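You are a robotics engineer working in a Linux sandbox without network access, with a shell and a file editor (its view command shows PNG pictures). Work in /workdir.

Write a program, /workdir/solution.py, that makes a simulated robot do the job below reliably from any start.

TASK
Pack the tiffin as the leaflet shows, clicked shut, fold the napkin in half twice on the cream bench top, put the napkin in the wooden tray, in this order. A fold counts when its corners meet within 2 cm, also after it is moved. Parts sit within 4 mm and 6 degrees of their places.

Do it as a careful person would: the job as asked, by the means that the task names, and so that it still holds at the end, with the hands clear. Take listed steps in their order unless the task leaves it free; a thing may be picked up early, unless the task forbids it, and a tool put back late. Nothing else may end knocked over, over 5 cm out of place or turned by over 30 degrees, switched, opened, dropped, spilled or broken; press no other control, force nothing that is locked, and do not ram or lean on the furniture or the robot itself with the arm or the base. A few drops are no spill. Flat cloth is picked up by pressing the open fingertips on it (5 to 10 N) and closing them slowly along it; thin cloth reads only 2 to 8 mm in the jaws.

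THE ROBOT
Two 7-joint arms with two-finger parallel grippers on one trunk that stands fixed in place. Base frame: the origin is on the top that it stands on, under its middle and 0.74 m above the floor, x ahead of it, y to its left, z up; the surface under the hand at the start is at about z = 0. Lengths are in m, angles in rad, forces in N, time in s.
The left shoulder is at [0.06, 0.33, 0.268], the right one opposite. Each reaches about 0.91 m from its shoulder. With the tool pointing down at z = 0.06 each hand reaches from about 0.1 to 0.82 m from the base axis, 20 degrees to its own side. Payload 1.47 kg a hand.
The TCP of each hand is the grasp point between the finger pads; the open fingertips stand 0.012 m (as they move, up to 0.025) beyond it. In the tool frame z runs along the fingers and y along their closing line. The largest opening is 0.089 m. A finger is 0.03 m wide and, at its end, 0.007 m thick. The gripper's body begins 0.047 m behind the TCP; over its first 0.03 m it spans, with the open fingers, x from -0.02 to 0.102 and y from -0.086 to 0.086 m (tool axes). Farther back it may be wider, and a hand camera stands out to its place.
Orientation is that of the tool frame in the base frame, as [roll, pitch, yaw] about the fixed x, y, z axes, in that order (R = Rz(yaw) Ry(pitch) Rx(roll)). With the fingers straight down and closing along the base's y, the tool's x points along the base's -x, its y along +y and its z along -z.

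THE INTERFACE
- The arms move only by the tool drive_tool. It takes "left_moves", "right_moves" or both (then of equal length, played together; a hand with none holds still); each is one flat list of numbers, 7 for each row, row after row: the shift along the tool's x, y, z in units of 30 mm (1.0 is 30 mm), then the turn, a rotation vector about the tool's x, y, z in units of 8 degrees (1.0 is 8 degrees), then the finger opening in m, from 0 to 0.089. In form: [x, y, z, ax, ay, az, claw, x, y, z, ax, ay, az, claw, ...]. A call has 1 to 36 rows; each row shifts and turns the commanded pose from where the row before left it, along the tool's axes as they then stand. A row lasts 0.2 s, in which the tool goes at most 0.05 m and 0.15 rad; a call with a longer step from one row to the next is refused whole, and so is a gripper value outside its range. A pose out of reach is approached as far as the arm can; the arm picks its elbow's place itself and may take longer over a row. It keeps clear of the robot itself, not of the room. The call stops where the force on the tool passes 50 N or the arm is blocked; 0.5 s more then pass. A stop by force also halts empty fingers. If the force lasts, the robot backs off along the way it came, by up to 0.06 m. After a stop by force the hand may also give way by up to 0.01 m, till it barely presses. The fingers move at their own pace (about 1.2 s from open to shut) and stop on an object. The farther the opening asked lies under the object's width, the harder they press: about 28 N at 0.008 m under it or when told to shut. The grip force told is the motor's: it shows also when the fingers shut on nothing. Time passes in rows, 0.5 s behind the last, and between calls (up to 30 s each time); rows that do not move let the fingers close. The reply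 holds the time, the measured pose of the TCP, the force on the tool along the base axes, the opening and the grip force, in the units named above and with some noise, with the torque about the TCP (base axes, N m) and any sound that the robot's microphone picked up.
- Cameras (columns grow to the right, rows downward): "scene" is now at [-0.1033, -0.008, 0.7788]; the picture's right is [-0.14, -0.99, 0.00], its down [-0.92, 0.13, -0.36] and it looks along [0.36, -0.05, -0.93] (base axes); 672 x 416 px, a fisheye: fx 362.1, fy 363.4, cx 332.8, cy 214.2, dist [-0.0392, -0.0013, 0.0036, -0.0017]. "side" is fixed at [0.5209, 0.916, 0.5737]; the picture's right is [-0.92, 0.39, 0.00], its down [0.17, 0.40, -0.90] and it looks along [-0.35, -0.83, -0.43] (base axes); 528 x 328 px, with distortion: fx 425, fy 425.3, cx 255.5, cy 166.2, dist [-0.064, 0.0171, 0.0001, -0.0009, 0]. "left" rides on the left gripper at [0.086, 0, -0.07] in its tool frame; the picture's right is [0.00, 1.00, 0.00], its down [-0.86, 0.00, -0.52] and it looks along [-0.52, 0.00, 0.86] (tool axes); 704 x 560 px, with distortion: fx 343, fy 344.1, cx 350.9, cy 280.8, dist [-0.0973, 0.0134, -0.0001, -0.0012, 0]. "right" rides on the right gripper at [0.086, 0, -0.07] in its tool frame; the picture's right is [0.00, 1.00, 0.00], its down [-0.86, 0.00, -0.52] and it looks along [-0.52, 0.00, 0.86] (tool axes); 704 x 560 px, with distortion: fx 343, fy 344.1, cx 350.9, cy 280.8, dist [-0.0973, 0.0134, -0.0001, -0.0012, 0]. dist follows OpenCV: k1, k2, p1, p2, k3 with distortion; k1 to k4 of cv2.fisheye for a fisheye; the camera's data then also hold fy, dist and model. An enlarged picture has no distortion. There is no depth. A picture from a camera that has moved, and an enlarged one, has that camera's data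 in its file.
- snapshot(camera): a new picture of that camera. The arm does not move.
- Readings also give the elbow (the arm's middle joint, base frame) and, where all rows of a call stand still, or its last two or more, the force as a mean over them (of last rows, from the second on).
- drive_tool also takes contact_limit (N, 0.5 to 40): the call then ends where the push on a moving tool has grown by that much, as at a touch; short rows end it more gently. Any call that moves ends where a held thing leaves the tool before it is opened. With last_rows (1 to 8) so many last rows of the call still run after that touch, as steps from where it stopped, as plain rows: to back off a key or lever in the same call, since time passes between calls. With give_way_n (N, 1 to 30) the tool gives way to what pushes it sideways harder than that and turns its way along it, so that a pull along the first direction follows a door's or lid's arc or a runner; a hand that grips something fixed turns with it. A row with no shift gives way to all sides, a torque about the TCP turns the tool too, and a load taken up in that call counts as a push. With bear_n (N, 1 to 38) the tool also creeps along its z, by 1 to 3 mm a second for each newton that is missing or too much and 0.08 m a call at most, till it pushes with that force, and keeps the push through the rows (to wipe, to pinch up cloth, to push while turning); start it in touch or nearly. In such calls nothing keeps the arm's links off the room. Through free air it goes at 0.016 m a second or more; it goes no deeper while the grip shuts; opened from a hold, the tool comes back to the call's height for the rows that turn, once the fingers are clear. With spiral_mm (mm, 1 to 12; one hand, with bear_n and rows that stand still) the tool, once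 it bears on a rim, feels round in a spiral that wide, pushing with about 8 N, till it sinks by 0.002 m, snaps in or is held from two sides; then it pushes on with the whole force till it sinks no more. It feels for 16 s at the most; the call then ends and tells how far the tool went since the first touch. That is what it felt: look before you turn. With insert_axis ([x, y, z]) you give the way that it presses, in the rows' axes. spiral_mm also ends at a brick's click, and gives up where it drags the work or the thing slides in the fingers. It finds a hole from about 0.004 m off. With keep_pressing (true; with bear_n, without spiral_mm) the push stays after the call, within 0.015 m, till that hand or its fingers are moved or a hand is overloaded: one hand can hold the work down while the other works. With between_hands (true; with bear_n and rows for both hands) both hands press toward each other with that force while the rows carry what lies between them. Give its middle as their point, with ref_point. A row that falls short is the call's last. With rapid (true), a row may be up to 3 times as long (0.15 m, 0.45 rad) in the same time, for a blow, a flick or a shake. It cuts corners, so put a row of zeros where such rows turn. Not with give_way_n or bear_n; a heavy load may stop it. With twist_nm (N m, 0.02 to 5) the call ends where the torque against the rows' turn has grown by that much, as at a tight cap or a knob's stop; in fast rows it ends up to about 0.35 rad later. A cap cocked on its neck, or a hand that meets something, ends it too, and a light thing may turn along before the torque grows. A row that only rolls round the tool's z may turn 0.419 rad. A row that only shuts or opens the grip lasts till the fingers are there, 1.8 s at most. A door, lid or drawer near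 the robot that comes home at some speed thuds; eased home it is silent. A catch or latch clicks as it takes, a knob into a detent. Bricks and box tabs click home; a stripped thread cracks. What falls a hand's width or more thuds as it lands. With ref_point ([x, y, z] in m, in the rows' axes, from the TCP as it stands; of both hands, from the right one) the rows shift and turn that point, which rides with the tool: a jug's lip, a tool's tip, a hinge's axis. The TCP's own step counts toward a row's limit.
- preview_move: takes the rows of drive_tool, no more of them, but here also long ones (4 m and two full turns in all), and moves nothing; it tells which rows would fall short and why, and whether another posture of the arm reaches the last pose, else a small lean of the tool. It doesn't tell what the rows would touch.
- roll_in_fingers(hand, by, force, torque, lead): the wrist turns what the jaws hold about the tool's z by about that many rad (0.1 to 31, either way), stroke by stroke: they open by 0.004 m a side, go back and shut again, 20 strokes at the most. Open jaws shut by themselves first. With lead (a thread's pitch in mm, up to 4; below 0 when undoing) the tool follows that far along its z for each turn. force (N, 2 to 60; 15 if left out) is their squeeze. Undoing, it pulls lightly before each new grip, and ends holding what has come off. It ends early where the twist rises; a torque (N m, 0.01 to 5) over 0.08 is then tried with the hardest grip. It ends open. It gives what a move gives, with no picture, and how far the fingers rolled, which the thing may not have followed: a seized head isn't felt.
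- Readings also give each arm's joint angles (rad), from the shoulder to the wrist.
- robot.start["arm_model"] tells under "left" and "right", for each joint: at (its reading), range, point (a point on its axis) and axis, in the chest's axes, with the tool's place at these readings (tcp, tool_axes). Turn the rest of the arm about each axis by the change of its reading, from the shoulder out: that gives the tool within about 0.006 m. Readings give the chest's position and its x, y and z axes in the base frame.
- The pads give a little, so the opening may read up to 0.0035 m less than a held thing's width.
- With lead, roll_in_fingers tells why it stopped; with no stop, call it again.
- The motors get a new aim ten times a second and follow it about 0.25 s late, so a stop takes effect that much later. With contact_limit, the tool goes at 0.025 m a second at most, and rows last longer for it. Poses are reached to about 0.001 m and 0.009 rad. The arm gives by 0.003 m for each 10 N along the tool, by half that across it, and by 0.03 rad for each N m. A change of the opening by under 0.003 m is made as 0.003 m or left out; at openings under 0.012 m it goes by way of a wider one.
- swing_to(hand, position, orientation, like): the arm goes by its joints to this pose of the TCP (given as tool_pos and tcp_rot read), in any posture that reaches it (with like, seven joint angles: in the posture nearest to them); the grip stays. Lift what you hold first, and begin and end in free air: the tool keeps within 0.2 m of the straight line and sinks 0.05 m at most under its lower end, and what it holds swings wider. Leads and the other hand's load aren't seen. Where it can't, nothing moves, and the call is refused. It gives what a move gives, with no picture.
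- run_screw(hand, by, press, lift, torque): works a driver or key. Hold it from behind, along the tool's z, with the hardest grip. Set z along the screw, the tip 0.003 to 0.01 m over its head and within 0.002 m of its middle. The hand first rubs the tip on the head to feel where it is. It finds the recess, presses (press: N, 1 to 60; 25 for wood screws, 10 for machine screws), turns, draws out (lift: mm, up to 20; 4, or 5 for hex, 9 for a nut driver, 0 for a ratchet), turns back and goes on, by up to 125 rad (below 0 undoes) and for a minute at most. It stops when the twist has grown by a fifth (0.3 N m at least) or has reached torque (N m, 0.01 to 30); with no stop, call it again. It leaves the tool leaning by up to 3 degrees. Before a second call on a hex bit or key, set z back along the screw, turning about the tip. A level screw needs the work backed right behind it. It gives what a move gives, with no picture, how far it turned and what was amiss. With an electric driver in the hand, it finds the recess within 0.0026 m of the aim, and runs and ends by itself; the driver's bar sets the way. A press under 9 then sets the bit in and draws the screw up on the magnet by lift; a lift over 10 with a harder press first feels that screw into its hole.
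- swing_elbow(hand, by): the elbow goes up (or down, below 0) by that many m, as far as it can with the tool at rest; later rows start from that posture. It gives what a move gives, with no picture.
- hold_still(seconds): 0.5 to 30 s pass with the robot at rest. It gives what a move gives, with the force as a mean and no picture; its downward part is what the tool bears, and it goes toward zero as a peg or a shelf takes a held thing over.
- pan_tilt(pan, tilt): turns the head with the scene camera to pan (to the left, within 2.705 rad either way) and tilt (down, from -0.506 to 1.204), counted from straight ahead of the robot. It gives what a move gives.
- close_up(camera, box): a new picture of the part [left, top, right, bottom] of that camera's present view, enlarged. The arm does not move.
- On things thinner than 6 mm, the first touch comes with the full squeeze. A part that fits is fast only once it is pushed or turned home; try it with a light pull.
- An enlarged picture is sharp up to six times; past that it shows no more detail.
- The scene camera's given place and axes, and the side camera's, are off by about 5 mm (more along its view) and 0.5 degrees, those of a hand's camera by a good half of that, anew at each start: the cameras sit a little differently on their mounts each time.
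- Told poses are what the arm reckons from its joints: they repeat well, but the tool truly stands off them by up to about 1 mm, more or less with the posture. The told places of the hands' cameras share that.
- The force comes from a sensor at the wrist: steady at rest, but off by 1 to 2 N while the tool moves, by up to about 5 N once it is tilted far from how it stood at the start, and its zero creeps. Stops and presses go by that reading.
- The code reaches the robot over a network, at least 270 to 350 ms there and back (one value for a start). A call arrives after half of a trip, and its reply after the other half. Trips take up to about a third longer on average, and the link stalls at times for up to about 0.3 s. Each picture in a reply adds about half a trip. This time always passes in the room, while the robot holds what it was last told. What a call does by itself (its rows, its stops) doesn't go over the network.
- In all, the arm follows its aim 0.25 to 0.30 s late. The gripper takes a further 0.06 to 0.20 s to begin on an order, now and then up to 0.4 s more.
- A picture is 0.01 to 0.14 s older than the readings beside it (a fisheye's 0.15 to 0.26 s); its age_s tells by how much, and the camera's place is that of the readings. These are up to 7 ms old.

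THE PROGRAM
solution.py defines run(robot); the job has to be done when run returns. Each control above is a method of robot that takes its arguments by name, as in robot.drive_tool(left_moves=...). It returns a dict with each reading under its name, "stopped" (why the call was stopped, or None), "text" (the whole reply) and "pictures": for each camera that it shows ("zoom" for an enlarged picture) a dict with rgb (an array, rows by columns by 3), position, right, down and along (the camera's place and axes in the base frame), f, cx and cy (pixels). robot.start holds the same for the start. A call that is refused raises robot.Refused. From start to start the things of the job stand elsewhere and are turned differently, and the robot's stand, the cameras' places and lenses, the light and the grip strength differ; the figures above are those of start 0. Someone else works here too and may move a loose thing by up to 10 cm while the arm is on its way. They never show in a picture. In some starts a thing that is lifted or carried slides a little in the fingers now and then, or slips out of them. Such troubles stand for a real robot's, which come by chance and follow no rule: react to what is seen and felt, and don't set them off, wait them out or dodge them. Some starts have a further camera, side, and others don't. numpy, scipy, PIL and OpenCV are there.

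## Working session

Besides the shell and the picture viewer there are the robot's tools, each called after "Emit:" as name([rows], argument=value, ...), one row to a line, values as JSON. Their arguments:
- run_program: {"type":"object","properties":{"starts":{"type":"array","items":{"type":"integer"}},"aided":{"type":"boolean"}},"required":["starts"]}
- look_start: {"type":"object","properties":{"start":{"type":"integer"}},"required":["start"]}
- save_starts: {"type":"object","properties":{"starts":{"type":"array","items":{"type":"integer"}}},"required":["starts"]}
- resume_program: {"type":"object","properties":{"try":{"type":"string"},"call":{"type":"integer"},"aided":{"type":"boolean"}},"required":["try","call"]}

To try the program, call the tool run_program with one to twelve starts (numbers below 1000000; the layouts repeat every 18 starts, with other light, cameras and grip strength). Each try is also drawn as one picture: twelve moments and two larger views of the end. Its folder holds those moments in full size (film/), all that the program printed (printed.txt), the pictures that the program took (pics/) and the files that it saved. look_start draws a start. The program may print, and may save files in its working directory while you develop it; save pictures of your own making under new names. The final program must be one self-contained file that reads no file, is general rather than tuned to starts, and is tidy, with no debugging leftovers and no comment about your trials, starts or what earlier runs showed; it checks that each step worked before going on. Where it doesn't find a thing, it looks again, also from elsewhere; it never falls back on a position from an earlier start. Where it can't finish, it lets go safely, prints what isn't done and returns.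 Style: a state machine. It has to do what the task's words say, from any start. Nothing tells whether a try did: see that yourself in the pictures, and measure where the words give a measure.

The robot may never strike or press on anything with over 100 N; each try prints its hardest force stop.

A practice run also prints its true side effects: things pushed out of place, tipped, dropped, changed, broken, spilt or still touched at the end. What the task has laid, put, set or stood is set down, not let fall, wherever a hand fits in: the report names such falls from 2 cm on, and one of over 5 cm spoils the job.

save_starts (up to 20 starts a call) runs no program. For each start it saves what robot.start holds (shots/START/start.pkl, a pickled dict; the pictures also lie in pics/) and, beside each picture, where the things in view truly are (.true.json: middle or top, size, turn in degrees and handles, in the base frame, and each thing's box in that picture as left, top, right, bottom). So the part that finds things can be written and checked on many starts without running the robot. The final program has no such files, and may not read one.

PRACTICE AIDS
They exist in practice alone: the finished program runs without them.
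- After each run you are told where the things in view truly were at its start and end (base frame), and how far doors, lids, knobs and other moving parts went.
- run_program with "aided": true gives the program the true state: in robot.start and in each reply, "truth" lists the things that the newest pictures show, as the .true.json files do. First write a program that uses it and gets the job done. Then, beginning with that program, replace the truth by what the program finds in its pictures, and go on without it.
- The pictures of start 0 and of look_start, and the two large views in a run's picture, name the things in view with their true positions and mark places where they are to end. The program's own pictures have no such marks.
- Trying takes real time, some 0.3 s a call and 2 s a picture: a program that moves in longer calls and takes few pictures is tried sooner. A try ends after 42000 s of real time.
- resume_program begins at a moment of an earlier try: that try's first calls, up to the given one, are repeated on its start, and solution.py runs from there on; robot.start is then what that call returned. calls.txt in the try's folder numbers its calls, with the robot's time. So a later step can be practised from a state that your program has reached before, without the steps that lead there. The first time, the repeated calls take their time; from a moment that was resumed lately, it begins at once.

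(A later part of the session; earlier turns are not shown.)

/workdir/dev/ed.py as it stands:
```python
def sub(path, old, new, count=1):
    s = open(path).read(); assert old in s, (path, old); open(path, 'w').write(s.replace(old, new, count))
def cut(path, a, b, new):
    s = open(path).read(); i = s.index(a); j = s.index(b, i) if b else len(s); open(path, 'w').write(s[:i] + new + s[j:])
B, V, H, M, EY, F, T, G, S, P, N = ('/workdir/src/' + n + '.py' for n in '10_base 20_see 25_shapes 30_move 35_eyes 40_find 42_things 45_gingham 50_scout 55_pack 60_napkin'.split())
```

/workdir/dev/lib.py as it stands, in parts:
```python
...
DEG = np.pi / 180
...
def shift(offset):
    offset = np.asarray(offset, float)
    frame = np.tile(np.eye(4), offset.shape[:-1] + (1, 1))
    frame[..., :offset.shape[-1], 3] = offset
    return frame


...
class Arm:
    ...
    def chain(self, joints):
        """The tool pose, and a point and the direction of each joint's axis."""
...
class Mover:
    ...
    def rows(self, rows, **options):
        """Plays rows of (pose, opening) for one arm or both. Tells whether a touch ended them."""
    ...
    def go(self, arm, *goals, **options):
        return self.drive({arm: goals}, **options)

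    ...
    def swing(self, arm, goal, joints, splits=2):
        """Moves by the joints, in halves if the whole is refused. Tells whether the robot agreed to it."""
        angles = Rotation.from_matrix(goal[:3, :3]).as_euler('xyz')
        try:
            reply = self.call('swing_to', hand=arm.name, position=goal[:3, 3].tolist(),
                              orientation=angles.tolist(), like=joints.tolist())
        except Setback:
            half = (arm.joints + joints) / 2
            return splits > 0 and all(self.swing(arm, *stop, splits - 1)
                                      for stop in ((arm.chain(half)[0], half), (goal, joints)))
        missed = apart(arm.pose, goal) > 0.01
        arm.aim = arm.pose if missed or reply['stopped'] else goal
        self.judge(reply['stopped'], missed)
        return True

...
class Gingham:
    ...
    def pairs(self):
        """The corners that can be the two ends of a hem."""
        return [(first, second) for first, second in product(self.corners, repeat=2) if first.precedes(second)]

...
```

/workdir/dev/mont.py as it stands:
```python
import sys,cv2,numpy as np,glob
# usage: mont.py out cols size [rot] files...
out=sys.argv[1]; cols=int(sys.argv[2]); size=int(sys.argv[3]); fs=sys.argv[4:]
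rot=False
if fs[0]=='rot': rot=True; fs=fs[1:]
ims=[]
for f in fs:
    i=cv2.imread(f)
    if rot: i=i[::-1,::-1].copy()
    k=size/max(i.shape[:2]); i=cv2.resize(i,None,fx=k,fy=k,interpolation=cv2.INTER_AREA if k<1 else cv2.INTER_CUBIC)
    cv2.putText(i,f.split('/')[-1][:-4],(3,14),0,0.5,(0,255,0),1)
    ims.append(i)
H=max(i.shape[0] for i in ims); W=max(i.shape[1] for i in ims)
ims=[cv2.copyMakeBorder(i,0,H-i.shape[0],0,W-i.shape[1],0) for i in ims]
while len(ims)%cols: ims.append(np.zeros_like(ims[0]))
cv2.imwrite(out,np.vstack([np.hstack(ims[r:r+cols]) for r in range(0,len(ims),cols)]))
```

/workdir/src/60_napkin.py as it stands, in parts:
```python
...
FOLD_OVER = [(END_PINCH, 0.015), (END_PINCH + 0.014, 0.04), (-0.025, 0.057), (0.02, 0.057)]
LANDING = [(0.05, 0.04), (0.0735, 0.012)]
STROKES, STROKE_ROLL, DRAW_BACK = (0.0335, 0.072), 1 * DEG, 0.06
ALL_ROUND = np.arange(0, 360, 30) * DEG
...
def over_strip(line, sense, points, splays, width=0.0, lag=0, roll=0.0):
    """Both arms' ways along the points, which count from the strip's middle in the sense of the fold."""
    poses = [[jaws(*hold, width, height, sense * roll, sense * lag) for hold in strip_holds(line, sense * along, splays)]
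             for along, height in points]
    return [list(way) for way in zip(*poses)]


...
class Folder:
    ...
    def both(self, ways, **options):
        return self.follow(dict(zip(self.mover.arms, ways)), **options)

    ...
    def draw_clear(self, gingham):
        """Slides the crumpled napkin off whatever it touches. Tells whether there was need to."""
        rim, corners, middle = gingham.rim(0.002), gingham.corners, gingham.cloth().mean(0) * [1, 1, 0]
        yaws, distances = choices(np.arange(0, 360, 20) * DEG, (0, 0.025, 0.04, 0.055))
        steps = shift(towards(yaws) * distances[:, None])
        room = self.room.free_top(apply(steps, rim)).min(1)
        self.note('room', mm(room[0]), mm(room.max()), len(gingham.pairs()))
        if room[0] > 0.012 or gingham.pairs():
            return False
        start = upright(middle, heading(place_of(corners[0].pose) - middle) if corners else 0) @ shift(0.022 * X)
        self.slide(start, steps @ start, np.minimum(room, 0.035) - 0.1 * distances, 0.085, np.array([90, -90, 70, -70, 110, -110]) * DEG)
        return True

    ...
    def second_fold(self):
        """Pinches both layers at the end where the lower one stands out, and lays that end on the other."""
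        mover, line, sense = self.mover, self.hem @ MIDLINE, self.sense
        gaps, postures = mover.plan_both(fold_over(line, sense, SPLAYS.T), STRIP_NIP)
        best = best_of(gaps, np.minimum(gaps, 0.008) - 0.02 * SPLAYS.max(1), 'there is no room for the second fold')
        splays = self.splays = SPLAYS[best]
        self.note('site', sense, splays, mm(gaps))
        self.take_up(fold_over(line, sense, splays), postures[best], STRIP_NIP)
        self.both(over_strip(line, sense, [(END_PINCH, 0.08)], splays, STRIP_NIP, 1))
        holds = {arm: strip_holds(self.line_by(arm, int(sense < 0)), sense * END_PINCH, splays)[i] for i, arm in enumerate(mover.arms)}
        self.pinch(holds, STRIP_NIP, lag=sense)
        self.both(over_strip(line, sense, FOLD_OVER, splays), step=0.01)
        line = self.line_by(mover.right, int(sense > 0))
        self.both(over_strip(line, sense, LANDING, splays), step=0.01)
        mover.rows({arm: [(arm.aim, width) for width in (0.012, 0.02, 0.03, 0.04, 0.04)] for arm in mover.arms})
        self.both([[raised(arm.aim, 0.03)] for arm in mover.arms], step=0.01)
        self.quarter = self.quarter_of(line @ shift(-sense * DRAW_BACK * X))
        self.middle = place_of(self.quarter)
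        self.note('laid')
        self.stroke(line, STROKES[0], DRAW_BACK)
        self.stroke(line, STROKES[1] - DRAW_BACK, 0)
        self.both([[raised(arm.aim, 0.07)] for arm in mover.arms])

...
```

```bash
cd /workdir && cat src/50_scout.py src/42_things.py src/40_find.py
```

```text
# ------------------------------------------------- keeping track of things

class Scout:
    """Finds the things, remembers where they are and tells the room about them."""

    def __init__(self, mover, eyes):
        self.mover, self.eyes, self.room = mover, eyes, mover.room
        self.carrier = None
        self.places, self.seated = {}, {}

    def record(self, part, frame):
        self.places[part.name], self.room.tubes[part.name] = frame, part.tubes(frame)

    def forget(self, part):
        self.places.pop(part.name, None)
        self.room.tubes.pop(part.name, None)

    def record_carrier(self, frame):
        own = [(0.008 * Z, 0.058), (SALT_RING + 0.012 * Z, 0.023), (SLOT + SLOT_TOP * Z, 0.012)]
        own += [(post + POST_TOP * Z, POST_RADIUS) for post in POSTS]
        self.carrier, self.room.tubes['carrier'] = frame, [tube(apply(frame, top), radius) for top, radius in own]
        for name, seat in self.seated.items():
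            self.room.tubes['carrier'] += NAMED[name].tubes(frame @ seat)

    def stack(self):
        return max((part.seat[2] + part.height for part in PARTS[:3] if part.name in self.seated), default=0.0)

    def outline(self, eye):
        """The carrier's outline as it is packed by now."""
        shown = [NAMED[name] for name in ('salt lid', 'handle') if name in self.seated]
        return np.vstack([carrier_shape(eye, self.stack(), HANDLE not in shown)]
                         + [part.shape(eye - part.seat) + [*part.seat, 0, 0, 0, 0] for part in shown])

    def survey(self, attempt):
        """Finds the board, the tray, the leaflet and the carrier; each attempt looks from elsewhere."""
        mover, room, aside = self.mover, self.room, 0.06 * attempt * (-1) ** attempt
        if not attempt:
            mover.drive({arm: [raised(arm.aim, 0.1)] for arm in mover.arms})
        mover.rest(mover.right)
        mover.travel(mover.left, shift(abs(aside) * (Z * 0.3 - X)) @ REST['left'])
        mover.call('pan_tilt', pan=2 * aside, tilt=1.1)
        views = [self.eyes.look(camera) for camera in ('scene', 'left', 'right')]
        found = {'board': find_slab(views, board_shape, 'board', BOARD_HALF, BOARD_TOP),
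                 'tray': find_slab(views, tray_shape, 'wood', (TRAY_HALF, TRAY_HALF), TRAY_TOP),
                 'leaflet': find_leaflet(views)}
        self.note('survey', [round(float(merit), 2) for _, merit in found.values()])
        for name, (sighting, merit) in found.items():
            if merit < 0.2:
                raise Setback(f'the {name} is not to be seen')
            fit(views[1:], [sighting], 0.005)
            setattr(room, name, sighting.pose)
        room.front = apply(room.leaflet, LEAFLET_LENGTH * np.sin(LEAFLET_LEAN) * X)[0] + 0.02
        room.right = min(-0.44, room.tray[1, 3] - 0.18)
        self.seek_carrier(views, (0.1, room.tray[1, 3]), (room.leaflet[0, 3], room.board[1, 3]))

    def refit(self, name, shape, views):
        """Sets the place of the board, the tray or the leaflet right. Tells whether the pictures show it."""
        sighting, merit = best_fit(views, [Sighting(shape, getattr(self.room, name))], 0.018, step=0.002)
        self.note('refit', name, mm(place_of(sighting.pose - getattr(self.room, name))), round(float(merit), 2))
        if merit > 0.4:
            setattr(self.room, name, sighting.pose)
        return merit > 0.4

    def seek_carrier(self, views, low, high):
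        sighting, merit = find_carrier(views, self.room, self.outline, self.stack(), low, high)
        self.note('carrier', round(float(merit), 2))
        if merit < (0.2 if len(views) > 1 else 0.3):
            raise Setback('the carrier is not to be seen')
        self.record_carrier(sighting.pose)

    def find_tray(self, arm):
        """Measures the tray anew, and looks for it all around if it has been moved."""
        view = self.eyes.look_at(arm, place_of(self.room.tray), 0.25, 0.4)
        if not self.refit('tray', tray_shape, [view]):
            sighting, merit = find_slab([view], tray_shape, 'wood', (TRAY_HALF, TRAY_HALF), TRAY_TOP)
            if merit < 0.2:
                raise Setback('the tray is not to be seen')
            self.room.tray = sighting.pose

    def covered(self, cloth):
        """The points of the carrier's footprint that lie under the cloth."""
        points = apply(self.carrier, FOOTPRINT)
        return points[cloth.query(points[:, :2])[0] < 0.003]

    def sight_carrier(self):
        return Sighting(self.outline, self.carrier, STANDING)

    def find_carrier_again(self, arm):
        """Looks for the carrier far around its last place, and then closely."""
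        middle = place_of(self.carrier)
        for reach, distance in ((0.17, 0.4), (0.03, 0.3)):
            view = self.eyes.look_at(arm, middle + 0.04 * Z, reach + 0.09, distance, yaw=yaw_of(arm.pose) + 0.7)
            self.seek_carrier([view], middle - reach - 0.07, middle + reach + 0.07)
            middle = place_of(self.carrier)

    def calibrate(self, arm, yaws):
        """Learns how the hand's camera sits on its mount, from pictures of the carrier from several sides."""
        views = [self.eyes.look_at(arm, place_of(self.carrier) + 0.05 * Z, 0.11, distance, lean * DEG, yaw * DEG)
                 for yaw, distance, lean in zip(yaws, (0.26, 0.33, 0.26), (25, 8, 25))]
        alone = [best_fit([view], self.sight_carrier().fan(6), 0.016)[0] for view in views]
        effects = np.vstack([np.c_[np.eye(2), -view.carrier[:2, :2]] for view in views])
        rough = np.linalg.lstsq(effects, np.ravel([one.pose[:2, 3] for one in alone]), rcond=0.05)[0]
        turns = [yaw_of(inverse(self.carrier) @ one.pose) for one in alone]
        sighting, mount = alone[1], self.eyes.mounts[arm.name] + [*rough[2:], 0, 0, 0, 0]
        sighting.pose = upright((*rough[:2], self.carrier[2, 3]), yaw_of(self.carrier) + np.median(turns))
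        for reach in (0.006, 0.004, 0.0025):
            mount = fit(views, [sighting], reach, mount)
        self.note('mount', mm(rough[2:]), mm(mount), [round(float(sighting.score([view])), 2) for view in views])
        if min(sighting.score([view]) for view in views) < 0.4:
            raise Setback('the pictures of the carrier do not agree')
        self.eyes.mounts[arm.name] = mount
        self.record_carrier(sighting.pose)

    def match(self, part, views, frames, reach, spread=None, coloured=0.15):
        """The part's pose near one of these, if the pictures show it there."""
        def colours(guess):
            return colour_share(views, guess.pose, part.patches)

        guesses = [Sighting(part.shape, frame, spread or part.spread) for frame in frames]
        sighting, merit = best_fit(views, guesses, reach, colours, max(0.001, reach / 8))
        self.last = sighting and (round(float(merit - colours(sighting)), 2), round(float(colours(sighting)), 2))
        if sighting and colours(sighting) > coloured and merit - colours(sighting) > 0.42:
            return sighting.pose
        return None

    def search(self, parts, first=None, turned=0.0):
        """Looks for these loose parts from ever more places, around the given point first."""
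        arm, views = self.mover.left, []
        board, carrier = place_of(self.room.board), place_of(self.carrier)
        first = board - 0.05 * X if first is None else first
        stations = [(first, -70), (first, 20), (first, 90), (carrier, 60),
                    (carrier, -60), (board * [0.5, 1, 1], 0), (carrier * [0.5, 1, 1], 0), (board + 0.12 * Y, -120)]
        for i, (point, yaw) in enumerate(stations):
            self.eyes.aim(arm, point, 0.4, 18 * DEG, yaw * DEG + turned)
            views.append(self.eyes.look(arm.name))
            if i == 2:
                self.refit('board', board_shape, views)
            low, high = np.maximum(point - 0.33, BENCH[0]), np.minimum(point + 0.33, BENCH[1])
            for part in parts if i >= 2 else ():
                if part.name not in self.places:
                    frames = [frame for frame in part.guesses(views[-3:], self.room, low, high)
                              if self.room.free_top(place_of(frame), ['board', 'tray']) > 0.004]
                    frame = self.match(part, views[-3:], frames, 0.01, coloured=0.55)
                    self.note('find', part, frame, self.last)
                    if frame is not None:
                        self.record(part, frame)
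            if all(part.name in self.places for part in parts):
                return
        raise Setback(f'the {next(part.name for part in parts if part.name not in self.places)} is not to be seen')

    def find_spoon(self):
        """Looks for the spoon in the holder, which stands in one of two corners of the board."""
        for aside, side in product((130, 60, 200), (0, np.pi)):
            holder = self.room.board @ turn(Z, side) @ shift(HOLDER)
            frames = [holder @ turn(Z, yaw) for yaw in (0, np.pi)]
            self.room.tubes['spoon'] = SPOON.tubes(holder)
            view = self.eyes.look_at(self.mover.left, apply(holder, 0.06 * Z), 0.07, 0.25, 35 * DEG,
                                     yaw_of(holder) + aside * DEG)
            frame = self.match(SPOON, [view], frames, 0.014)
            self.note('find', SPOON, frame, self.last)
            if frame is not None:
                return self.record(SPOON, frame)
        raise Setback('the spoon is not to be seen')

    def picture_of(self, arm, part, frame):
        balls = moved_balls(frame, part.balls)
        middle = balls[:, :3].mean(0)
        return self.eyes.close_up(arm.name, middle, (norm(balls[:, :3] - middle) + balls[:, 3]).max() + 0.02)

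    def confirm(self, arm, part):
        """Makes sure that the part still stands where it was seen, and measures it anew."""
        old = self.places[part.name]
        frame = self.match(part, [self.picture_of(arm, part, old)], [old], 0.008)
        self.note('confirm', part, frame, self.last)
        if frame is None:
            self.forget(part)
            raise Setback(f'the {part.name} is no longer where it was')
        self.record(part, frame)
        return frame

    def check_carrier(self, arm):
        """Measures the carrier anew. Tells whether it still stands about where it did."""
        view = self.eyes.close_up(arm.name, place_of(self.carrier) + 0.06 * Z, 0.115)
        sighting, merit = best_fit([view], self.sight_carrier().fan(4), 0.006)
        self.note('check', sighting.pose, round(float(merit), 2))
        if merit > 0.35:
            self.record_carrier(sighting.pose)
        return merit > 0.35

    def sight_slot(self, arm):
        """Sets the carrier's place right by a close look at the spoon's slot."""
        view = self.eyes.close_up(arm.name, apply(self.carrier, SLOT + SLOT_TOP * Z), 0.025)
        sighting, merit = best_fit([view], [Sighting(slot_shape, self.carrier, STANDING[:5] + (1e-5,))], 0.003, step=0.0005)
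        self.note('check', sighting.pose, round(float(merit), 2), np.round(1000 * place_of(sighting.pose - self.carrier), 1))
        if merit > 0.45:
            self.record_carrier(sighting.pose)

    def pickle_astray(self, arm):
        """The pickle lid's pose, and the step from there to the middle of the red tin and the carrier."""
        self.check_carrier(arm)
        parts = NAMED['red tin'], NAMED['pickle lid']
        homes = [self.carrier @ shift(part.seat) for part in parts]
        view = self.picture_of(arm, parts[0], homes[0])
        red, lid = (self.match(part, [view], [home], 0.008) for part, home in zip(parts, homes))
        self.note('confirm', parts[0], red, self.last); self.note('confirm', parts[1], lid, self.last)
        if red is None or lid is None:
            raise Setback('the pickle pot is not to be seen in the red tin')
        return lid, place_of(0.7 * red + 0.3 * homes[0] - lid) * [1, 1, 0]

    def check_seat(self, arm, part, seat, felt):
        """Tells whether the part is seen in this seat, and was felt to go home. If it is only near, that is noted."""
        self.forget(part)
        if part is SPOON:
            self.eyes.aim(arm, apply(self.carrier, SLOT + 0.06 * Z), 0.27, 35 * DEG, yaw_of(self.carrier))
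        if not self.check_carrier(arm):
            self.find_carrier_again(arm)
        home = self.carrier @ seat
        frame = self.match(part, [self.picture_of(arm, part, home)], [home], 0.008, STANDING if part is HANDLE else part.loose)
        self.note('seat', part, frame, self.last, None if frame is None else mm(place_of(inverse(home) @ frame)))
        if frame is None:
            return False
        astray = apart(frame, self.carrier @ shift(part.seat))
        if not felt or astray > (0.006 if part is HANDLE else 0.004) or frame[2, 2] < np.cos(6 * DEG):
            self.seated.pop(part.base if part.is_lid else None, None)
            self.record_carrier(self.carrier)
            self.record(part, frame)
            return False
        self.seated[part.name] = seat if part is HANDLE else inverse(self.carrier) @ frame
        self.record_carrier(self.carrier)
        return True


# ------------------------------------------------------ the tiffin's parts
# Each has its outline, patches of colour and balls in its own frame, and knows where to guess it in pictures.

@dataclass
class Hold:
    """Ways to hold a part: tool poses in its frame with their merits, and what the jaws read on it."""
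    grasps: np.ndarray
    merits: np.ndarray
    width: float
    slack: float = 0.018
    entry: tuple = (0, 0, 0)    # how far from its place on the part the hand comes down


@dataclass(eq=False)
class Part:
    """A round part: its size and colours, where its foot belongs in the carrier, and how it is held."""
    name: str
    radius: float
    height: float
    wall: str
    top: str
    seat: np.ndarray
    tips: np.ndarray    # the middle of the fingertips that hold it
    width: float        # what the jaws read on it
    base: str = None    # the part that it is lined up with, if not the carrier
    spread = STANDING
    loose = (0.003, 0.003, 0.001, 0.03, 0.03, 1e-5)
    symmetry, beside = ROUND, None

    @property
    def is_lid(self):
        return self.name.endswith('lid')

    clicks = is_lid

    @property
    def balls(self):
        size = min(self.height / 2, 0.008)
        around = (self.radius - size) * towards(np.linspace(0, 2 * np.pi, int(3 * self.radius / size)))
        layers = [around + z * Z for z in np.linspace(size, self.height - size, int(self.height / size / 1.5))]
        core = min(self.height / 2, self.radius)
        return np.vstack([balls_at(np.vstack(layers), size), [0, 0, core, core]])

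    def tubes(self, frame):
        hollow = self.radius - 0.003 if self.tips[1] else -1
        return [tube(apply(frame, self.height * Z), self.radius, hollow)]

    def shape(self, eye):
        if self.is_lid:
            return can(eye, self.radius, 0 * Z, self.height, 0.0014)
        if self.name != 'cover':
            return can(eye, self.radius, 0.0016 * Z, self.height - 0.0016)
        return np.vstack([circle(self.radius, 0.006 * Z), can(eye, self.width / 2, 0.02 * Z, 0.006)])

    def patches(self, eye):
        around = towards(heading(eye) + np.linspace(-0.6, 0.6, 7))
        wall = np.vstack([self.radius * around + share * self.height * Z for share in (0.4, 0.65)])
        top = self.height * Z + self.radius * np.vstack([share * around for share in (-0.2, 0.2, 0.6)])
        shows_wall = self.wall and norm(eye[:2]) - self.radius > 0.2 * eye[2]
        return [(top, self.top), (wall, self.wall)][:1 + bool(shows_wall)]

    def guesses(self, views, room, low, high):
        rim = BOARD_TOP / 2 + (0.006 if self.name == 'cover' else self.height)
        middles = distinct([middle for view in views for middle in find_circles(view, low, high, rim, [self.radius], 7)])
        return [shift(room.on_ground(middle)) for middle in middles]

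    def hold(self):
        """A tin by its rim, the others across their middle."""
        sides, pitches = ((0, np.pi), (0,)) if self.tips[1] else ((0,), (0, -10, 10, -20))
        yaw, side, pitch = choices(ROUND, sides, np.array(pitches) * DEG)
        grasps = turn(Z, yaw) @ shift(self.tips) @ pointing(side, pitch)
        return Hold(by_tips(grasps, self.width), -0.03 * abs(pitch), self.width)


class Handle:
    """The origin lies in the middle of the bar's underside; x runs along the bar and z into the loop."""
    name, seat, base, is_lid, clicks = 'handle', POST_SHOULDER * Z, None, False, True
    spread, loose = (0.005, 0.005, 0.002, 0.06, 0.06, 0.05), (0.003, 0.003, 0.003, 0.08, 0.05, 0.05)
    symmetry, beside = np.array([0, np.pi]), None
    bend = towards(np.linspace(0, np.pi / 2, 5))[:, :2] * 0.01 + (LOOP_HALF - 0.01, LOOP_TOP - 0.01)
    half = np.vstack([(LOOP_HALF, 0.018), (LOOP_HALF, 0.022), bend, np.c_[[0.02, 0.014, 0.008, 0.003], [LOOP_TOP] * 4]])
    loop = np.insert(np.vstack([half, half[::-1] * [-1, 1]]), 1, 0, axis=1)
    balls = np.vstack([balls_at(vector(np.linspace(-0.053, 0.053, 12), 0, BAR_HALF[2]), 0.009),
                       balls_at(loop, LOOP_RADIUS)])

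    def tubes(self, frame):
        return [tube(ball[:3] + ball[3] * Z, ball[3], height=0.03)
                for ball in moved_balls(frame, self.balls[[0, 2, 4, 7, 9, 11, 13, 16, 19, 22, 25, 28, 31]])]

    def shape(self, eye):
        return np.vstack([block(eye, BAR_HALF[2] * Z, BAR_HALF), rod(eye, self.loop, LOOP_RADIUS)])

    def patches(self, eye):
        return [(self.balls[:12, :3], 'black'), (self.loop, 'black')]

    def guesses(self, views, room, low, high):
        """Lying or standing, also with one end on the board."""
        def pattern(x, y):
            beyond = np.maximum(abs(x) - BAR_HALF[0], abs(y) - 0.007)
            return np.where(beyond < 0, 1.0, -1.0) * ((beyond < 0) | (beyond > 0.012))

        for view in views:
            for _, bar in find_pattern(*colour_map(view, 'black', low, high, 0.014, 0.002), pattern, 0.085,
                                       np.arange(0, 180, 5) * DEG, 2):
                for frame, posture, aside in product((bar, bar @ turn(Z, np.pi)), (LYING, np.eye(4)), (0, 0.01)):
                    ends = np.array([room.on_ground(apply(frame, (end * BAR_HALF[0], aside, 0))) for end in (-1, 1)])
                    slope = turn(Y, (ends[0, 2] - ends[1, 2]) / (2 * BAR_HALF[0]))
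                    yield upright(ends.mean(0), yaw_of(frame)) @ slope @ posture

    def hold(self):
        """Standing, by the top of its loop, with the fingertips just over the bar."""
        grasps = shift(0.013 * Z) @ pointing(self.symmetry)
        return Hold(by_tips(grasps, 2 * LOOP_RADIUS), np.zeros(2), 2 * LOOP_RADIUS, 0.022)

    def by_end(self):
        """Lying, by one end of its bar."""
        end, side, lean = choices((1, -1), (0, np.pi), np.arange(-45, 46, 15) * DEG)
        tips = vector(end * 0.056, 0.0095 * abs(np.sin(lean)) - 0.0045, BAR_HALF[2])
        grasps = shift(tips) @ turn(X, -np.pi / 2) @ pointing(side, lean)
        return Hold(by_tips(grasps, 2 * BAR_HALF[2]), -0.015 * abs(lean), 2 * BAR_HALF[2], 0.016)

    def by_legs(self):
        """Lying, across both legs of its loop, with the camera on the loop's side."""
        pitch, width = np.array([90, 84]) * DEG, 2 * (LOOP_HALF + LOOP_RADIUS)
        grasps = shift(0.028 * Z) @ pointing(-np.pi / 2, pitch) @ shift(0.004 * Z)
        return Hold(by_tips(grasps, width), np.array([0, -0.005]), width, OPEN - width, 0.005 * Z)


class Tiffin(Handle):
    """The closed tiffin, known and held by its handle."""
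    name = 'carrier'

    def tubes(self, frame):
        return super().tubes(frame) + [tube(place_of(frame), 0.058)]


class Spoon:
    """The origin is the end of the stem; z runs to the bowl and x into its dome."""
    name, seat, base, is_lid, clicks = 'spoon', SLOT + 0.004 * Z, None, False, False
    spread, loose = (0.005, 0.005, 0.0003, 0.01, 0.01, 0.2), (0.003, 0.003, 0.001, 0.05, 0.05, 0.05)
    symmetry, beside = np.array([np.pi]), vector(-0.04, 0, 0.044)
    balls = np.vstack([balls_at(np.outer(np.arange(0.006, 0.08, 0.01), Z), 0.006), [0, 0, BOWL[2], 0.0135]])

    def tubes(self, frame):
        return [tube(apply(frame, 0.032 * Z), 0.015), tube(apply(frame, BOWL + 0.014 * Z), 0.014)]

    def shape(self, eye):
        rise, angles = np.linspace(0.036, 0.078, 15), np.linspace(0, 2 * np.pi, 33)
        ray = unit((eye - BOWL) / BOWL_SIZE)
        aside = unit(np.cross(ray, Z))
        contour = BOWL_SIZE * (np.outer(np.cos(angles), aside) + np.outer(np.sin(angles), np.cross(ray, aside)))
        dome = lines(BOWL + contour, np.gradient(contour, axis=0))[contour[:, 0] > 0]
        rim = BOWL_SIZE * vector(0, np.cos(angles), np.sin(angles))
        rim = lines(BOWL + rim, np.gradient(rim, axis=0))[(eye[0] < 0) | (rim @ ray > 0)]
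        stem = [lines(vector(-0.0011 * side * np.sign(eye[0] * eye[1]), side * (0.0065 - 0.019 * rise), rise), Z)
                for side in (1, -1)]
        return np.vstack([dome, rim, *stem])

    def patches(self, eye):
        return [(BOWL + 0.004 * np.array([X, X + Y, X - Y, X + Z, X - Z]), 'steel')]

    def hold(self):
        """By the flats of its stem, from the side."""
        yaw, pitch = choices((np.pi / 2, -np.pi / 2), np.array([55, 45, 65]) * DEG)
        grasps = shift(0.057 * Z) @ pointing(yaw, pitch) @ shift(0.009 * Z)
        return Hold(by_tips(grasps, 0), -0.01 * abs(pitch - 55 * DEG), 0.002, 0.016)


def tin(colour, top, level):
    return Part(colour + ' tin', TIN_RADIUS, 0.04, colour, top, (0.005 + level * TIN_PITCH) * Z,
                vector(0, 0.0405, 0.025), 0.006)


HANDLE, TIFFIN, SPOON = Handle(), Tiffin(), Spoon()
PARTS = [tin('yellow', 'yellow', 0), tin('green', 'pale', 1), tin('red', 'pale', 2),
         Part('salt pot', 0.018, 0.036, 'blue', 'pale', SALT_RING + 0.004 * Z, 0.02 * Z, 0.036),
         Part('pickle pot', 0.018, 0.025, None, 'red', 0.081 * Z, 0.011 * Z, 0.0345, 'red tin'),
         Part('salt lid', 0.021, 0.013, None, 'blue', SALT_RING + 0.031 * Z, 0.003 * Z, 0.0416, 'salt pot'),
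         Part('pickle lid', 0.021, 0.013, None, 'orange', 0.097 * Z, 0.003 * Z, 0.0416, 'pickle pot'),
         Part('cover', 0.043, 0.026, None, 'pale', 0.113 * Z, 0.016 * Z, 0.0192), HANDLE, SPOON]
NAMED = {part.name: part for part in PARTS}


# ---------------------------------------------------------- finding things

BENCH = vector(0.02, -0.75), vector(0.7, 0.75)
ROUND = np.arange(-180, 180, 15) * DEG


def best_fit(views, guesses, reach, merit=lambda sighting: 0.0, step=0.0012, keep=4):
    """Slides each guess to where it fits, refines the likeliest, and gives the best with its merit."""
    merits = np.array([guess.scan(views, reach, step) + merit(guess) for guess in guesses])
    likely = [guesses[i] for i in np.argsort(-merits)[:keep]]
    for guess in likely:
        fit(views, [guess], 2.5 * step)
    return max(((guess, guess.score(views) + merit(guess)) for guess in likely), key=lambda found: found[1],
               default=(None, 0.0))


def colour_map(view, name, low, high, height, pitch):
    """A grid, and on it 1 where the picture has this colour, 0 where not and 0.4 where it shows nothing."""
    grid = level_grid(low, high, height, pitch)
    image, seen = view.flattened(grid)
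    return np.where(seen, has_colour(image, view.white, name), 0.4), grid


def colour_share(views, frame, patches):
    """The share of a thing's patches, given in its own frame for each eye, that shows the right colour."""
    shares = []
    for view in views:
        for points, colour in patches(apply(inverse(frame), view.eye)):
            points = apply(frame, points)
            hits = has_colour(view.colours(points), view.white, colour)[view.sees(points)]
            shares += [min(1.0, 1.4 * hits.mean())] if len(hits) else []
    return np.mean(shares or 0.0)


def distinct(points):
    return [point for i, point in enumerate(points) if all(norm(point - other) > 0.008 for other in points[:i])]


def find_slab(views, shape, colour, half, height):
    """The board or the tray: a rectangle of one colour."""
    def pattern(x, y):
        beyond = np.maximum(abs(x) - half[0], abs(y) - half[1])
        return np.where(beyond < 0, 1.0, -1.0) * (abs(beyond) < 0.03)

    face = [(level_grid(-np.array(half), half, height, 0.01).reshape(-1, 3), colour)]
    guesses = [Sighting(shape, raised(frame, -height)) for view in views
               for _, frame in find_pattern(*colour_map(view, colour, *BENCH, height, 0.005), pattern, 0.26,
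                                            np.arange(-90, 90, 4) * DEG)]
    return best_fit(views, guesses, 0.012, lambda guess: colour_share(views, guess.pose, lambda eye: face) - 1, 0.003)


def find_leaflet(views):
    guesses = []
    for view, yaw in product(views, np.arange(-24, 25, 4) * DEG):
        guesses.append(Sighting(leaflet_shape, upright((0.5, 0), yaw)))
        shifts = level_grid((-0.14, -0.4), (0.14, 0.4), 0, 0.006).reshape(-1, 3)
        guesses[-1].pose = shift(shifts[guesses[-1].scores([view], shifts, 0.003).argmax()]) @ guesses[-1].pose
    return best_fit(views, guesses, 0.009, step=0.003)


def find_carrier(views, room, shape, stack, low, high):
    rings = (stack, [TIN_RADIUS]) if stack else (0.006, [0.058, 0.045, 0.0405])
    middles = distinct([middle for view in views for middle in find_circles(view, low, high, *rings, 25)
                        if room.free_top(middle, ['carrier', 'board'][:1 + bool(stack)]) > 0.02])
    guesses = [Sighting(shape, upright(room.on_ground(middle), yaw), STANDING)
               for middle, yaw in product(middles[:12], np.arange(0, 360, 10) * DEG)]
    rough, merit = best_fit(views, guesses, 0.006, step=0.002)
    return best_fit(views, rough.fan(8), 0.006) if rough else (rough, merit)
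```

```bash
cd /workdir && cp src/60_napkin.py dev/60_napkin_v125.py && PYTHONPATH=dev python3 - <<'E'
from ed import *
sub(N,"LANDING = [(0.05, 0.04), (0.0735, 0.012)]\nSTROKES, STROKE_ROLL, DRAW_BACK = (0.0335, 0.072), 1 * DEG, 0.06",
      "LANDING, TOWARD_HEM = [(0.058, 0.04), (0.0815, 0.012)], 0.005\nSTROKES, STROKE_ROLL, DRAW_BACK = (0.0415, 0.08), 1 * DEG, 0.06")
sub(N,"self.both(over_strip(line, sense, LANDING, splays), step=0.01)","self.both(over_strip(line @ shift(TOWARD_HEM * Y), sense, LANDING, splays), step=0.01)")
sub(N,"        if room[0] > 0.012 or gingham.pairs():\n","        if room[0] > 0.012:\n")
sub(M,'''        """Moves by the joints, in halves if the whole is refused. Tells whether the robot agreed to it."""''','''        """Moves by the joints; if that is refused, in halves or at last by rows. Tells whether it got there."""''')
sub(M,'''            half = (arm.joints + joints) / 2
            return splits > 0 and all(self.swing(arm, *stop, splits - 1)
                                      for stop in ((arm.chain(half)[0], half), (goal, joints)))
''','''            halves = np.linspace(arm.joints, joints, 3)[1:]
            goals = arm.chain(halves[0])[0], goal
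            if splits:
                return all(self.swing(arm, *stop, splits - 1) for stop in zip(goals, halves))
            return abs(joints - arm.joints).max() < 0.5 and not self.go(arm, *goals)
''')
E
for s in 3 7 10; do echo == $s; head -c 900 runs/096_start$s/printed.txt; done; grep -v REFUSED runs/096_start3/log.txt | cut -c1-170 | sed -n '/PACKED handle/,$p' | head -50
```

```text
== 3
pack: the green tin does not sit in its place
pack: the spoon is no longer where it was
pack: the spoon is not to be seen
pack: the spoon is not to be seen
pack: the spoon is not to be seen
pack: the spoon is not to be seen
pack: the spoon is not to be seen
pack: the spoon is not to be seen
Not done: packing the tiffin, folding the napkin, putting the napkin in the tray
== 7
pack: the salt lid is no longer where it was
pack: the salt lid is no longer where it was
pack: the salt lid is no longer where it was
pack: the salt lid is no longer where it was
pack: the salt lid is no longer where it was
pack: the salt lid is no longer where it was
pack: the salt lid is no longer where it was
Not done: packing the tiffin, folding the napkin, putting the napkin in the tray
== 10
pack: the pickle pot does not sit in its place
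pack: the fingers met something on the way to the pickle pot
pack: the fingers met something on the way to the pickle pot
pack: the fingers met something on the way to the pickle pot
pack: the fingers met something on the way to the pickle pot
check_tray: the corners of the second fold do not meet
check_first_fold: there is no clear way for the arm
check_first_fold: there is no clear way for the arm
first_fold: the fingers closed on no cloth
first_fold: there is no clear way for the arm
first_fold: there is no clear way for the arm
first_fold: there is no clear way for the arm
first_fold: there is no clear way for the arm
first_fold: there is no clear way for the arm
first_fold: there is no clear way for the arm
Not done: folding the napkin, putting the napkin in the tray
782 PACKED handle
782 STATE park call 377
782 site [421, 515, 8] -180
782 plan left -73 [ 0.4 -0.6  0.   2.5 -0.   1.2 -0.9]
789 confirm carrier [-1, 1, -3] (0.95, 0.6)
791 confirm carrier [0, 0, -3] (0.9, 0.6)
798 grip 0.0097 [ 0.5  0.2 -0.2] [2.9 0.9 0.7]
799 carry True True
799 skim 172 [0, 0, 0, 0, 0, 0, 0, 0, 0, 0, 0, 0, 0, 0, 0, 0, 0]
803 held [-1.9 -1.4 -0.3] [-0.7 -0.7  0.3] 0.84
808 down [0, 0, 3]
811 STATE pack call 392
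811 plan left -90 [-1.3  0.5 -0.   1.8  0.2  1.8 -2.9]
817 confirm spoon None (0.25, 1.0)
817 SETBACK pack the spoon is no longer where it was
824 STATE pack call 400
829 find spoon None (0.14, 1.0)
833 find spoon None (0.21, 0.0)
836 find spoon None (0.23, 1.0)
841 find spoon None (0.3, 1.0)
847 find spoon None (0.03, 0.0)
850 find spoon None (0.01, 1.0)
850 SETBACK pack the spoon is not to be seen
850 STATE pack call 413
854 find spoon None (0.16, 1.0)
857 find spoon None (0.21, 0.0)
860 find spoon None (0.25, 1.0)
866 find spoon None (0.31, 1.0)
872 find spoon None (0.01, 0.0)
875 find spoon None (0.02, 1.0)
875 SETBACK pack the spoon is not to be seen
875 STATE pack call 426
879 find spoon None (0.14, 1.0)
883 find spoon None (0.23, 0.0)
887 find spoon None (0.24, 1.0)
892 find spoon None (0.3, 1.0)
898 find spoon None (0.02, 0.0)
901 find spoon None (0.01, 1.0)
901 SETBACK pack the spoon is not to be seen
901 STATE pack call 439
904 find spoon None (0.12, 1.0)
908 find spoon None (0.23, 0.0)
912 find spoon None (0.25, 1.0)
918 find spoon None (0.33, 1.0)
924 find spoon None (0.01, 0.0)
928 find spoon None (0.01, 1.0)
928 SETBACK pack the spoon is not to be seen
928 STATE pack call 452
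931 find spoon None (0.13, 1.0)
935 find spoon None (0.22, 0.0)
```

```bash
cd /workdir && ls runs/096_start3 runs/096_start3/film | head -60 | tr '\n' ' '; grep -n -i "force\|stop" runs/096_start3/calls.txt | head; cat runs/096_start3/calls.txt | sed -n 390,402p; grep -v REFUSED runs/096_start3/log.txt | cut -c1-170 | sed -n '/PACKED yellow/,/PACKED green/p'; grep -n "spoon" runs/096_start3/log.txt | head -5; cat dev/x_common.py
```

```text
runs/096_start3: calls.txt film film.png log.txt pics printed.txt solution.py st_0.pkl st_12.pkl st_121.pkl st_144.pkl st_171.pkl st_197.pkl st_223.pkl st_260.pkl st_297.pkl st_319.pkl st_32.pkl st_37.pkl st_377.pkl st_392.pkl st_400.pkl st_413.pkl st_426.pkl st_439.pkl st_452.pkl st_465.pkl st_57.pkl st_67.pkl st_91.pkl  runs/096_start3/film: 00_0s.png 01_39s.png 02_88s.png 03_132s.png 04_171s.png 05_246s.png 06_311s.png 07_437s.png 08_542s.png 09_744s.png 10_875s.png 11_982s.png 390 807.5 s drive_tool
391 809.2 s drive_tool
392 811.0 s drive_tool
393 813.6 s swing_to
394 815.9 s swing_to
395 817.1 s drive_tool
396 817.4 s close_up
397 819.3 s drive_tool
398 821.1 s drive_tool
399 822.6 s drive_tool
400 823.8 s drive_tool
401 829.1 s swing_to
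402 829.5 s close_up
242 PACKED yellow tin
242 STATE pack call 91
242 plan left -45 [-0.1 -0.2  0.   2.5 -0.   0.8 -0.9]
247 confirm green tin [0, 0, 0] (0.82, 1.0)
249 confirm green tin [0, 0, 0] (0.81, 1.0)
256 grip 0.0059 [-0.4  0.2  0.2] [-0.7 -0.3  0.5]
257 carry True True
257 skim 59 [0, 0, 0, 0, 20, 50, 80, 110, 110, 110, 119, 119]
263 check ([1, -1], 0.0) 0.75
263 held [-0.6 -1.2  0.1] [-0.5  0.1  0. ] 0.72
272 hover [-0.  -1.  14.7]
276 touch [ 0.3 -0.1  4.3] [-0.2  0.1 -1.4] 
277 borne {} [0.5 0.1 3.8] [ 0.1 -0.5  2.6] 
294 borne {'spiral_mm': 3} [-1.7  0.8  3.5] [-0.9 -2.8  2.9] 
311 borne {'spiral_mm': 6} [ 3.6 -3.3  3.4] [-4.7  3.3  4. ] 
318 check ([1, 0], 0.7) 0.6
318 seat green tin [0, -2, 0] (0.67, 0.5) [5, 1, 0] true [3, 3, 20] 0
318 SETBACK pack the green tin does not sit in its place
325 STATE pack call 121
325 plan left -42 [ 0.5 -0.5 -0.   2.7  0.   1.  -0.2]
330 confirm green tin [-1, 0, 0] (0.62, 0.5)
332 confirm green tin [-1, 0, 0] (0.62, 0.5)
338 grip 0.0062 [-0.1 -0.1  1. ] [0.2 0.4 0.4]
340 carry True True
340 skim 59 [119, 119]
343 check ([1, 0], 0.4) 0.75
343 held [-0.9 -0.8 -0.4] [-0.2  0.6 -0. ] 0.73
352 hover [ 1.3  0.2 15.5]
356 touch [ 0.4 -0.3  0.2] [-0.2  0.4 -1.4] 
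362 check ([1, -1], 0.4) 0.65
362 seat green tin [0, -1, -1] (0.76, 0.5) [1, 0, -1] true [1, 0, 20] 0
362 PACKED green tin
19:182 find spoon [0, 0, -1] (0.8, 1.0)
228:817 confirm spoon None (0.25, 1.0)
229:817 SETBACK pack the spoon is no longer where it was
231:829 find spoon None (0.14, 1.0)
232:833 find spoon None (0.21, 0.0)

import os
np.set_printoptions(precision=3, suppress=True, linewidth=200)
class Spy:
    def __init__(self, m, robot):
        self.t = {t['name']: t for t in robot.start.get('truth', [])}; self.m = m; call = m.call; self.n = 0
        def spy(control, **kw):
            try: r = call(control, **kw)
            except Setback as why: print('REFUSED', str(why)[:250], *([mm(kw['position']), np.round(kw['like'], 2), 'from', mm(place_of(m.arms[kw['hand'] == 'right'].pose)), np.round(m.arms[kw['hand'] == 'right'].joints, 2)] if 'like' in kw else []), file=open('log.txt', 'a')); raise
            self.n += 1
            for t in r.get('truth', []): self.t[t['name']] = t
            if 'time_s' in r: self.time = r['time_s']
            self.text = r['text']
            return r
        m.call = spy
    def corners(self, cam='scene'):
        self.m.call('snapshot', camera=cam); return np.array(self.t['napkin']['own_corners'])
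def spread(c): return norm(c[:, None] - c).max()
def mm(x): return np.round(np.array(x) * 1000).astype(int).tolist()
START = int(os.getcwd().split('start')[-1]) if 'start' in os.getcwd() else 0
def room_from_truth(room, t, packed=True):
    k = t['tiffin carrier']; C = upright([*k['centre'][:2], 0], k['yaw']*DEG) @ shift([-0.011, 0.022, 0])
    f = lambda x, y: tuple(apply(C, [x, y, 0])[:2])
    T = lambda x, y, r, z: tube((*f(x, y), z), r)
    room.tubes['carrier'] = [T(0, 0, 0.058, 0.008), T(0, -0.0785, 0.023, 0.012), T(0.0744, 0, 0.013, 0.037), T(0.0507, 0, 0.007, 0.155), T(-0.0507, 0, 0.007, 0.155)]
    room.tubes['tiffin'] = [T(0, 0, 0.06, 0.185), T(0, -0.0785, 0.023, 0.045), T(0.0744, 0, 0.015, 0.125)]
    k = t['napkin tray']; room.tray = upright([*k['top'][:2], 0], k['yaw']*DEG)
    k = t.get('yellow chopping board', {'centre': [0.35, 0.475] if t.get('tiffin spoon', {'centre': [1]})['centre'][0] > 0.18 else [0.3, 0.525], 'yaw': -90}); room.board = upright([*k['centre'][:2], 0], (k['yaw']+90)*DEG)
    k = t['leaflet']; room.leaflet = upright([*k['centre'][:2], 0], (k['yaw']+90)*DEG) @ shift([-0.0965, 0, 0])
    room.right = min(-0.44, room.tray[1, 3] - 0.18); room.front = t['cream bench top']['top'][0] + 0.38
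    return C
def why(m, arm, goals, width, ignore=(), partner=NOBODY):
    goals = in_pieces([goals], 0.1, 0.6)[0]; out = []
    for swing in (0, 1, -1):
        joints = arm.seeds(goals[0][None], swing)
        for n, g in enumerate(goals):
            joints, ok = arm.solve(g[None], joints)
            if not ok[0]: out.append(f'ik@{n}/{len(goals)} {np.round(joints[0], 1)}'); break
            column, upper, fore, _, hand = arm.balls(joints[0], width); links = np.vstack([upper, fore])
            terms = dict(hand=m.room.gap(hand, ignore), links=m.room.gap(links) - 0.01, self=ball_gap(hand, np.vstack([column, upper, MAST])) - 0.012, mast=ball_gap(links, MAST) - 0.015, fore=ball_gap(fore, column) + 0.01, partner=ball_gap(np.vstack([links, hand]), partner) - 0.016)
            k = min(terms, key=terms.get)
            if terms[k] < 0: out.append(f'{k}{mm(terms[k])}@{n}/{len(goals)}'); break
        else: return 'ok'
    return ','.join(out)
def setup(robot):
    m = Mover(robot); s = Spy(m, robot); e = Eyes(m); f = Folder(m, e)
    room_from_truth(m.room, s.t)
    def note(*a):
        c = s.corners() if a[0] in ('back', 'over', 'done', 'done2', 'hung', 'done3') else None
        if c is not None:
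            c = apply(inverse(f.sheet), c)
            if a[0] in ('hung', 'done3'): c = c - c.mean(0)
        print(*a, *([] if c is None else [str(mm(c)).replace(' ', '')]), *([mm(spread(c))] if a[0] in ('done2', 'done3') else []), end='\n' if a[0] in ('done', 'done2', 'done3') else '; ')
        return c
    f.note = note
    return m, s, e, f
```

View /workdir/runs/096_start3/film.png

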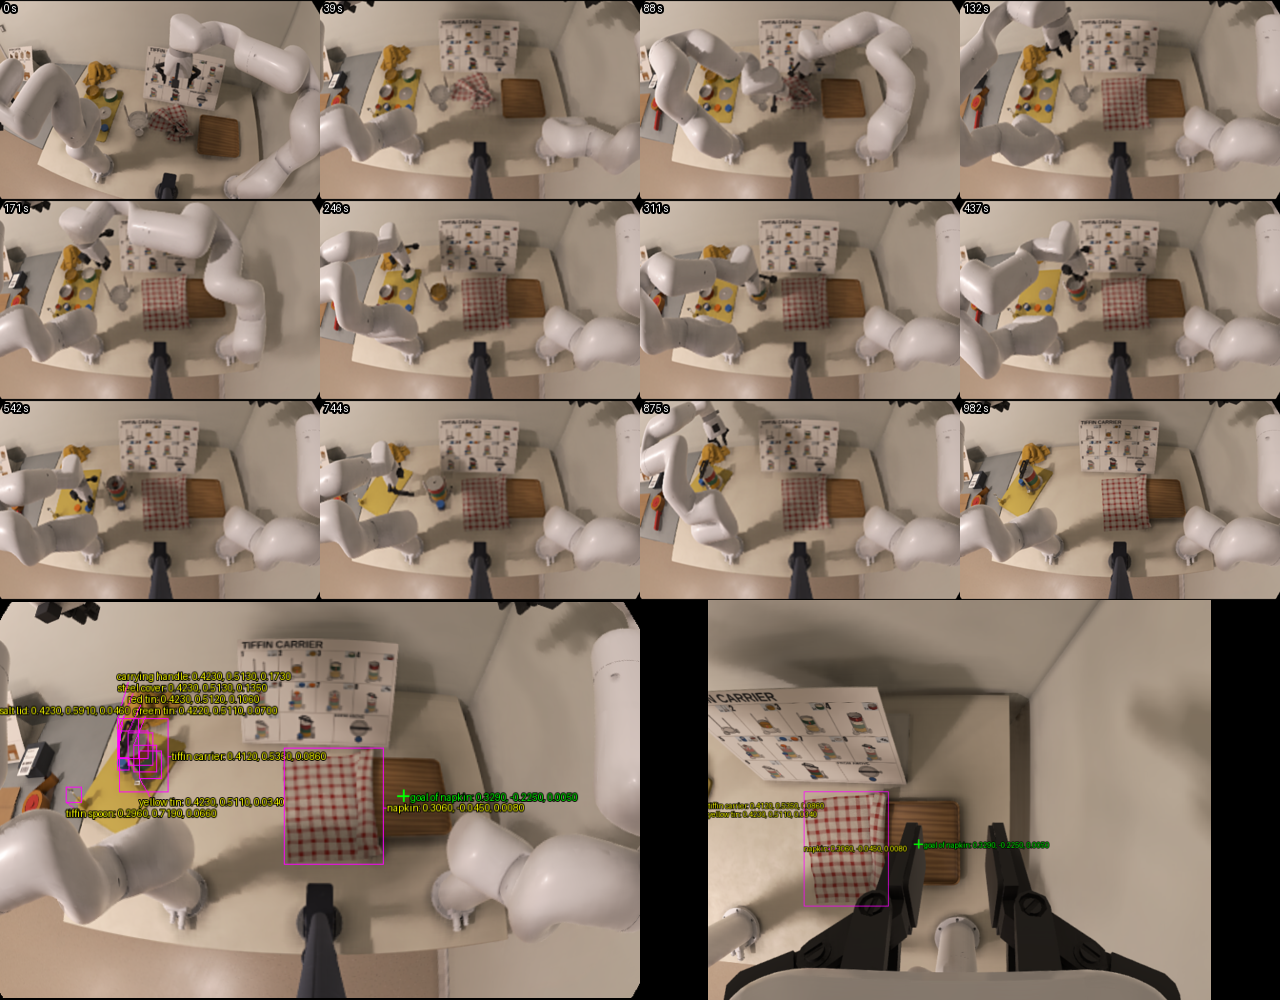

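```bash
cd /workdir && P=runs/096_start3; ls $P/pics | grep png | tail -52 | tr '\n' ' '; python3 dev/mont.py v/m.png 3 480 $P/film/09_744s.png $P/film/10_875s.png $(ls $P/pics/*zoom.png | tail -41 | head -7); ls $P/pics/*.true.json 2>/dev/null | head -3
```

```text
368_zoom.png 370_zoom.png 390_zoom.png 397_left.png 399_left.png 401_left.png 405_zoom.png 407_zoom.png 414_zoom.png 415_zoom.png 428_zoom.png 429_zoom.png 433_zoom.png 435_zoom.png 441_zoom.png 449_zoom.png 456_zoom.png 458_zoom.png 460_zoom.png 463_zoom.png 465_zoom.png 467_zoom.png 469_zoom.png 471_zoom.png 473_zoom.png 476_zoom.png 478_zoom.png 481_zoom.png 483_zoom.png 485_zoom.png 487_zoom.png 490_zoom.png 492_zoom.png 494_zoom.png 496_zoom.png 498_zoom.png 500_zoom.png 503_zoom.png 506_zoom.png 508_zoom.png 510_zoom.png 512_zoom.png 514_zoom.png 517_zoom.png 519_zoom.png 521_zoom.png 523_zoom.png 525_zoom.png 527_zoom.png 530_zoom.png 533_zoom.png 535_zoom.png 
```

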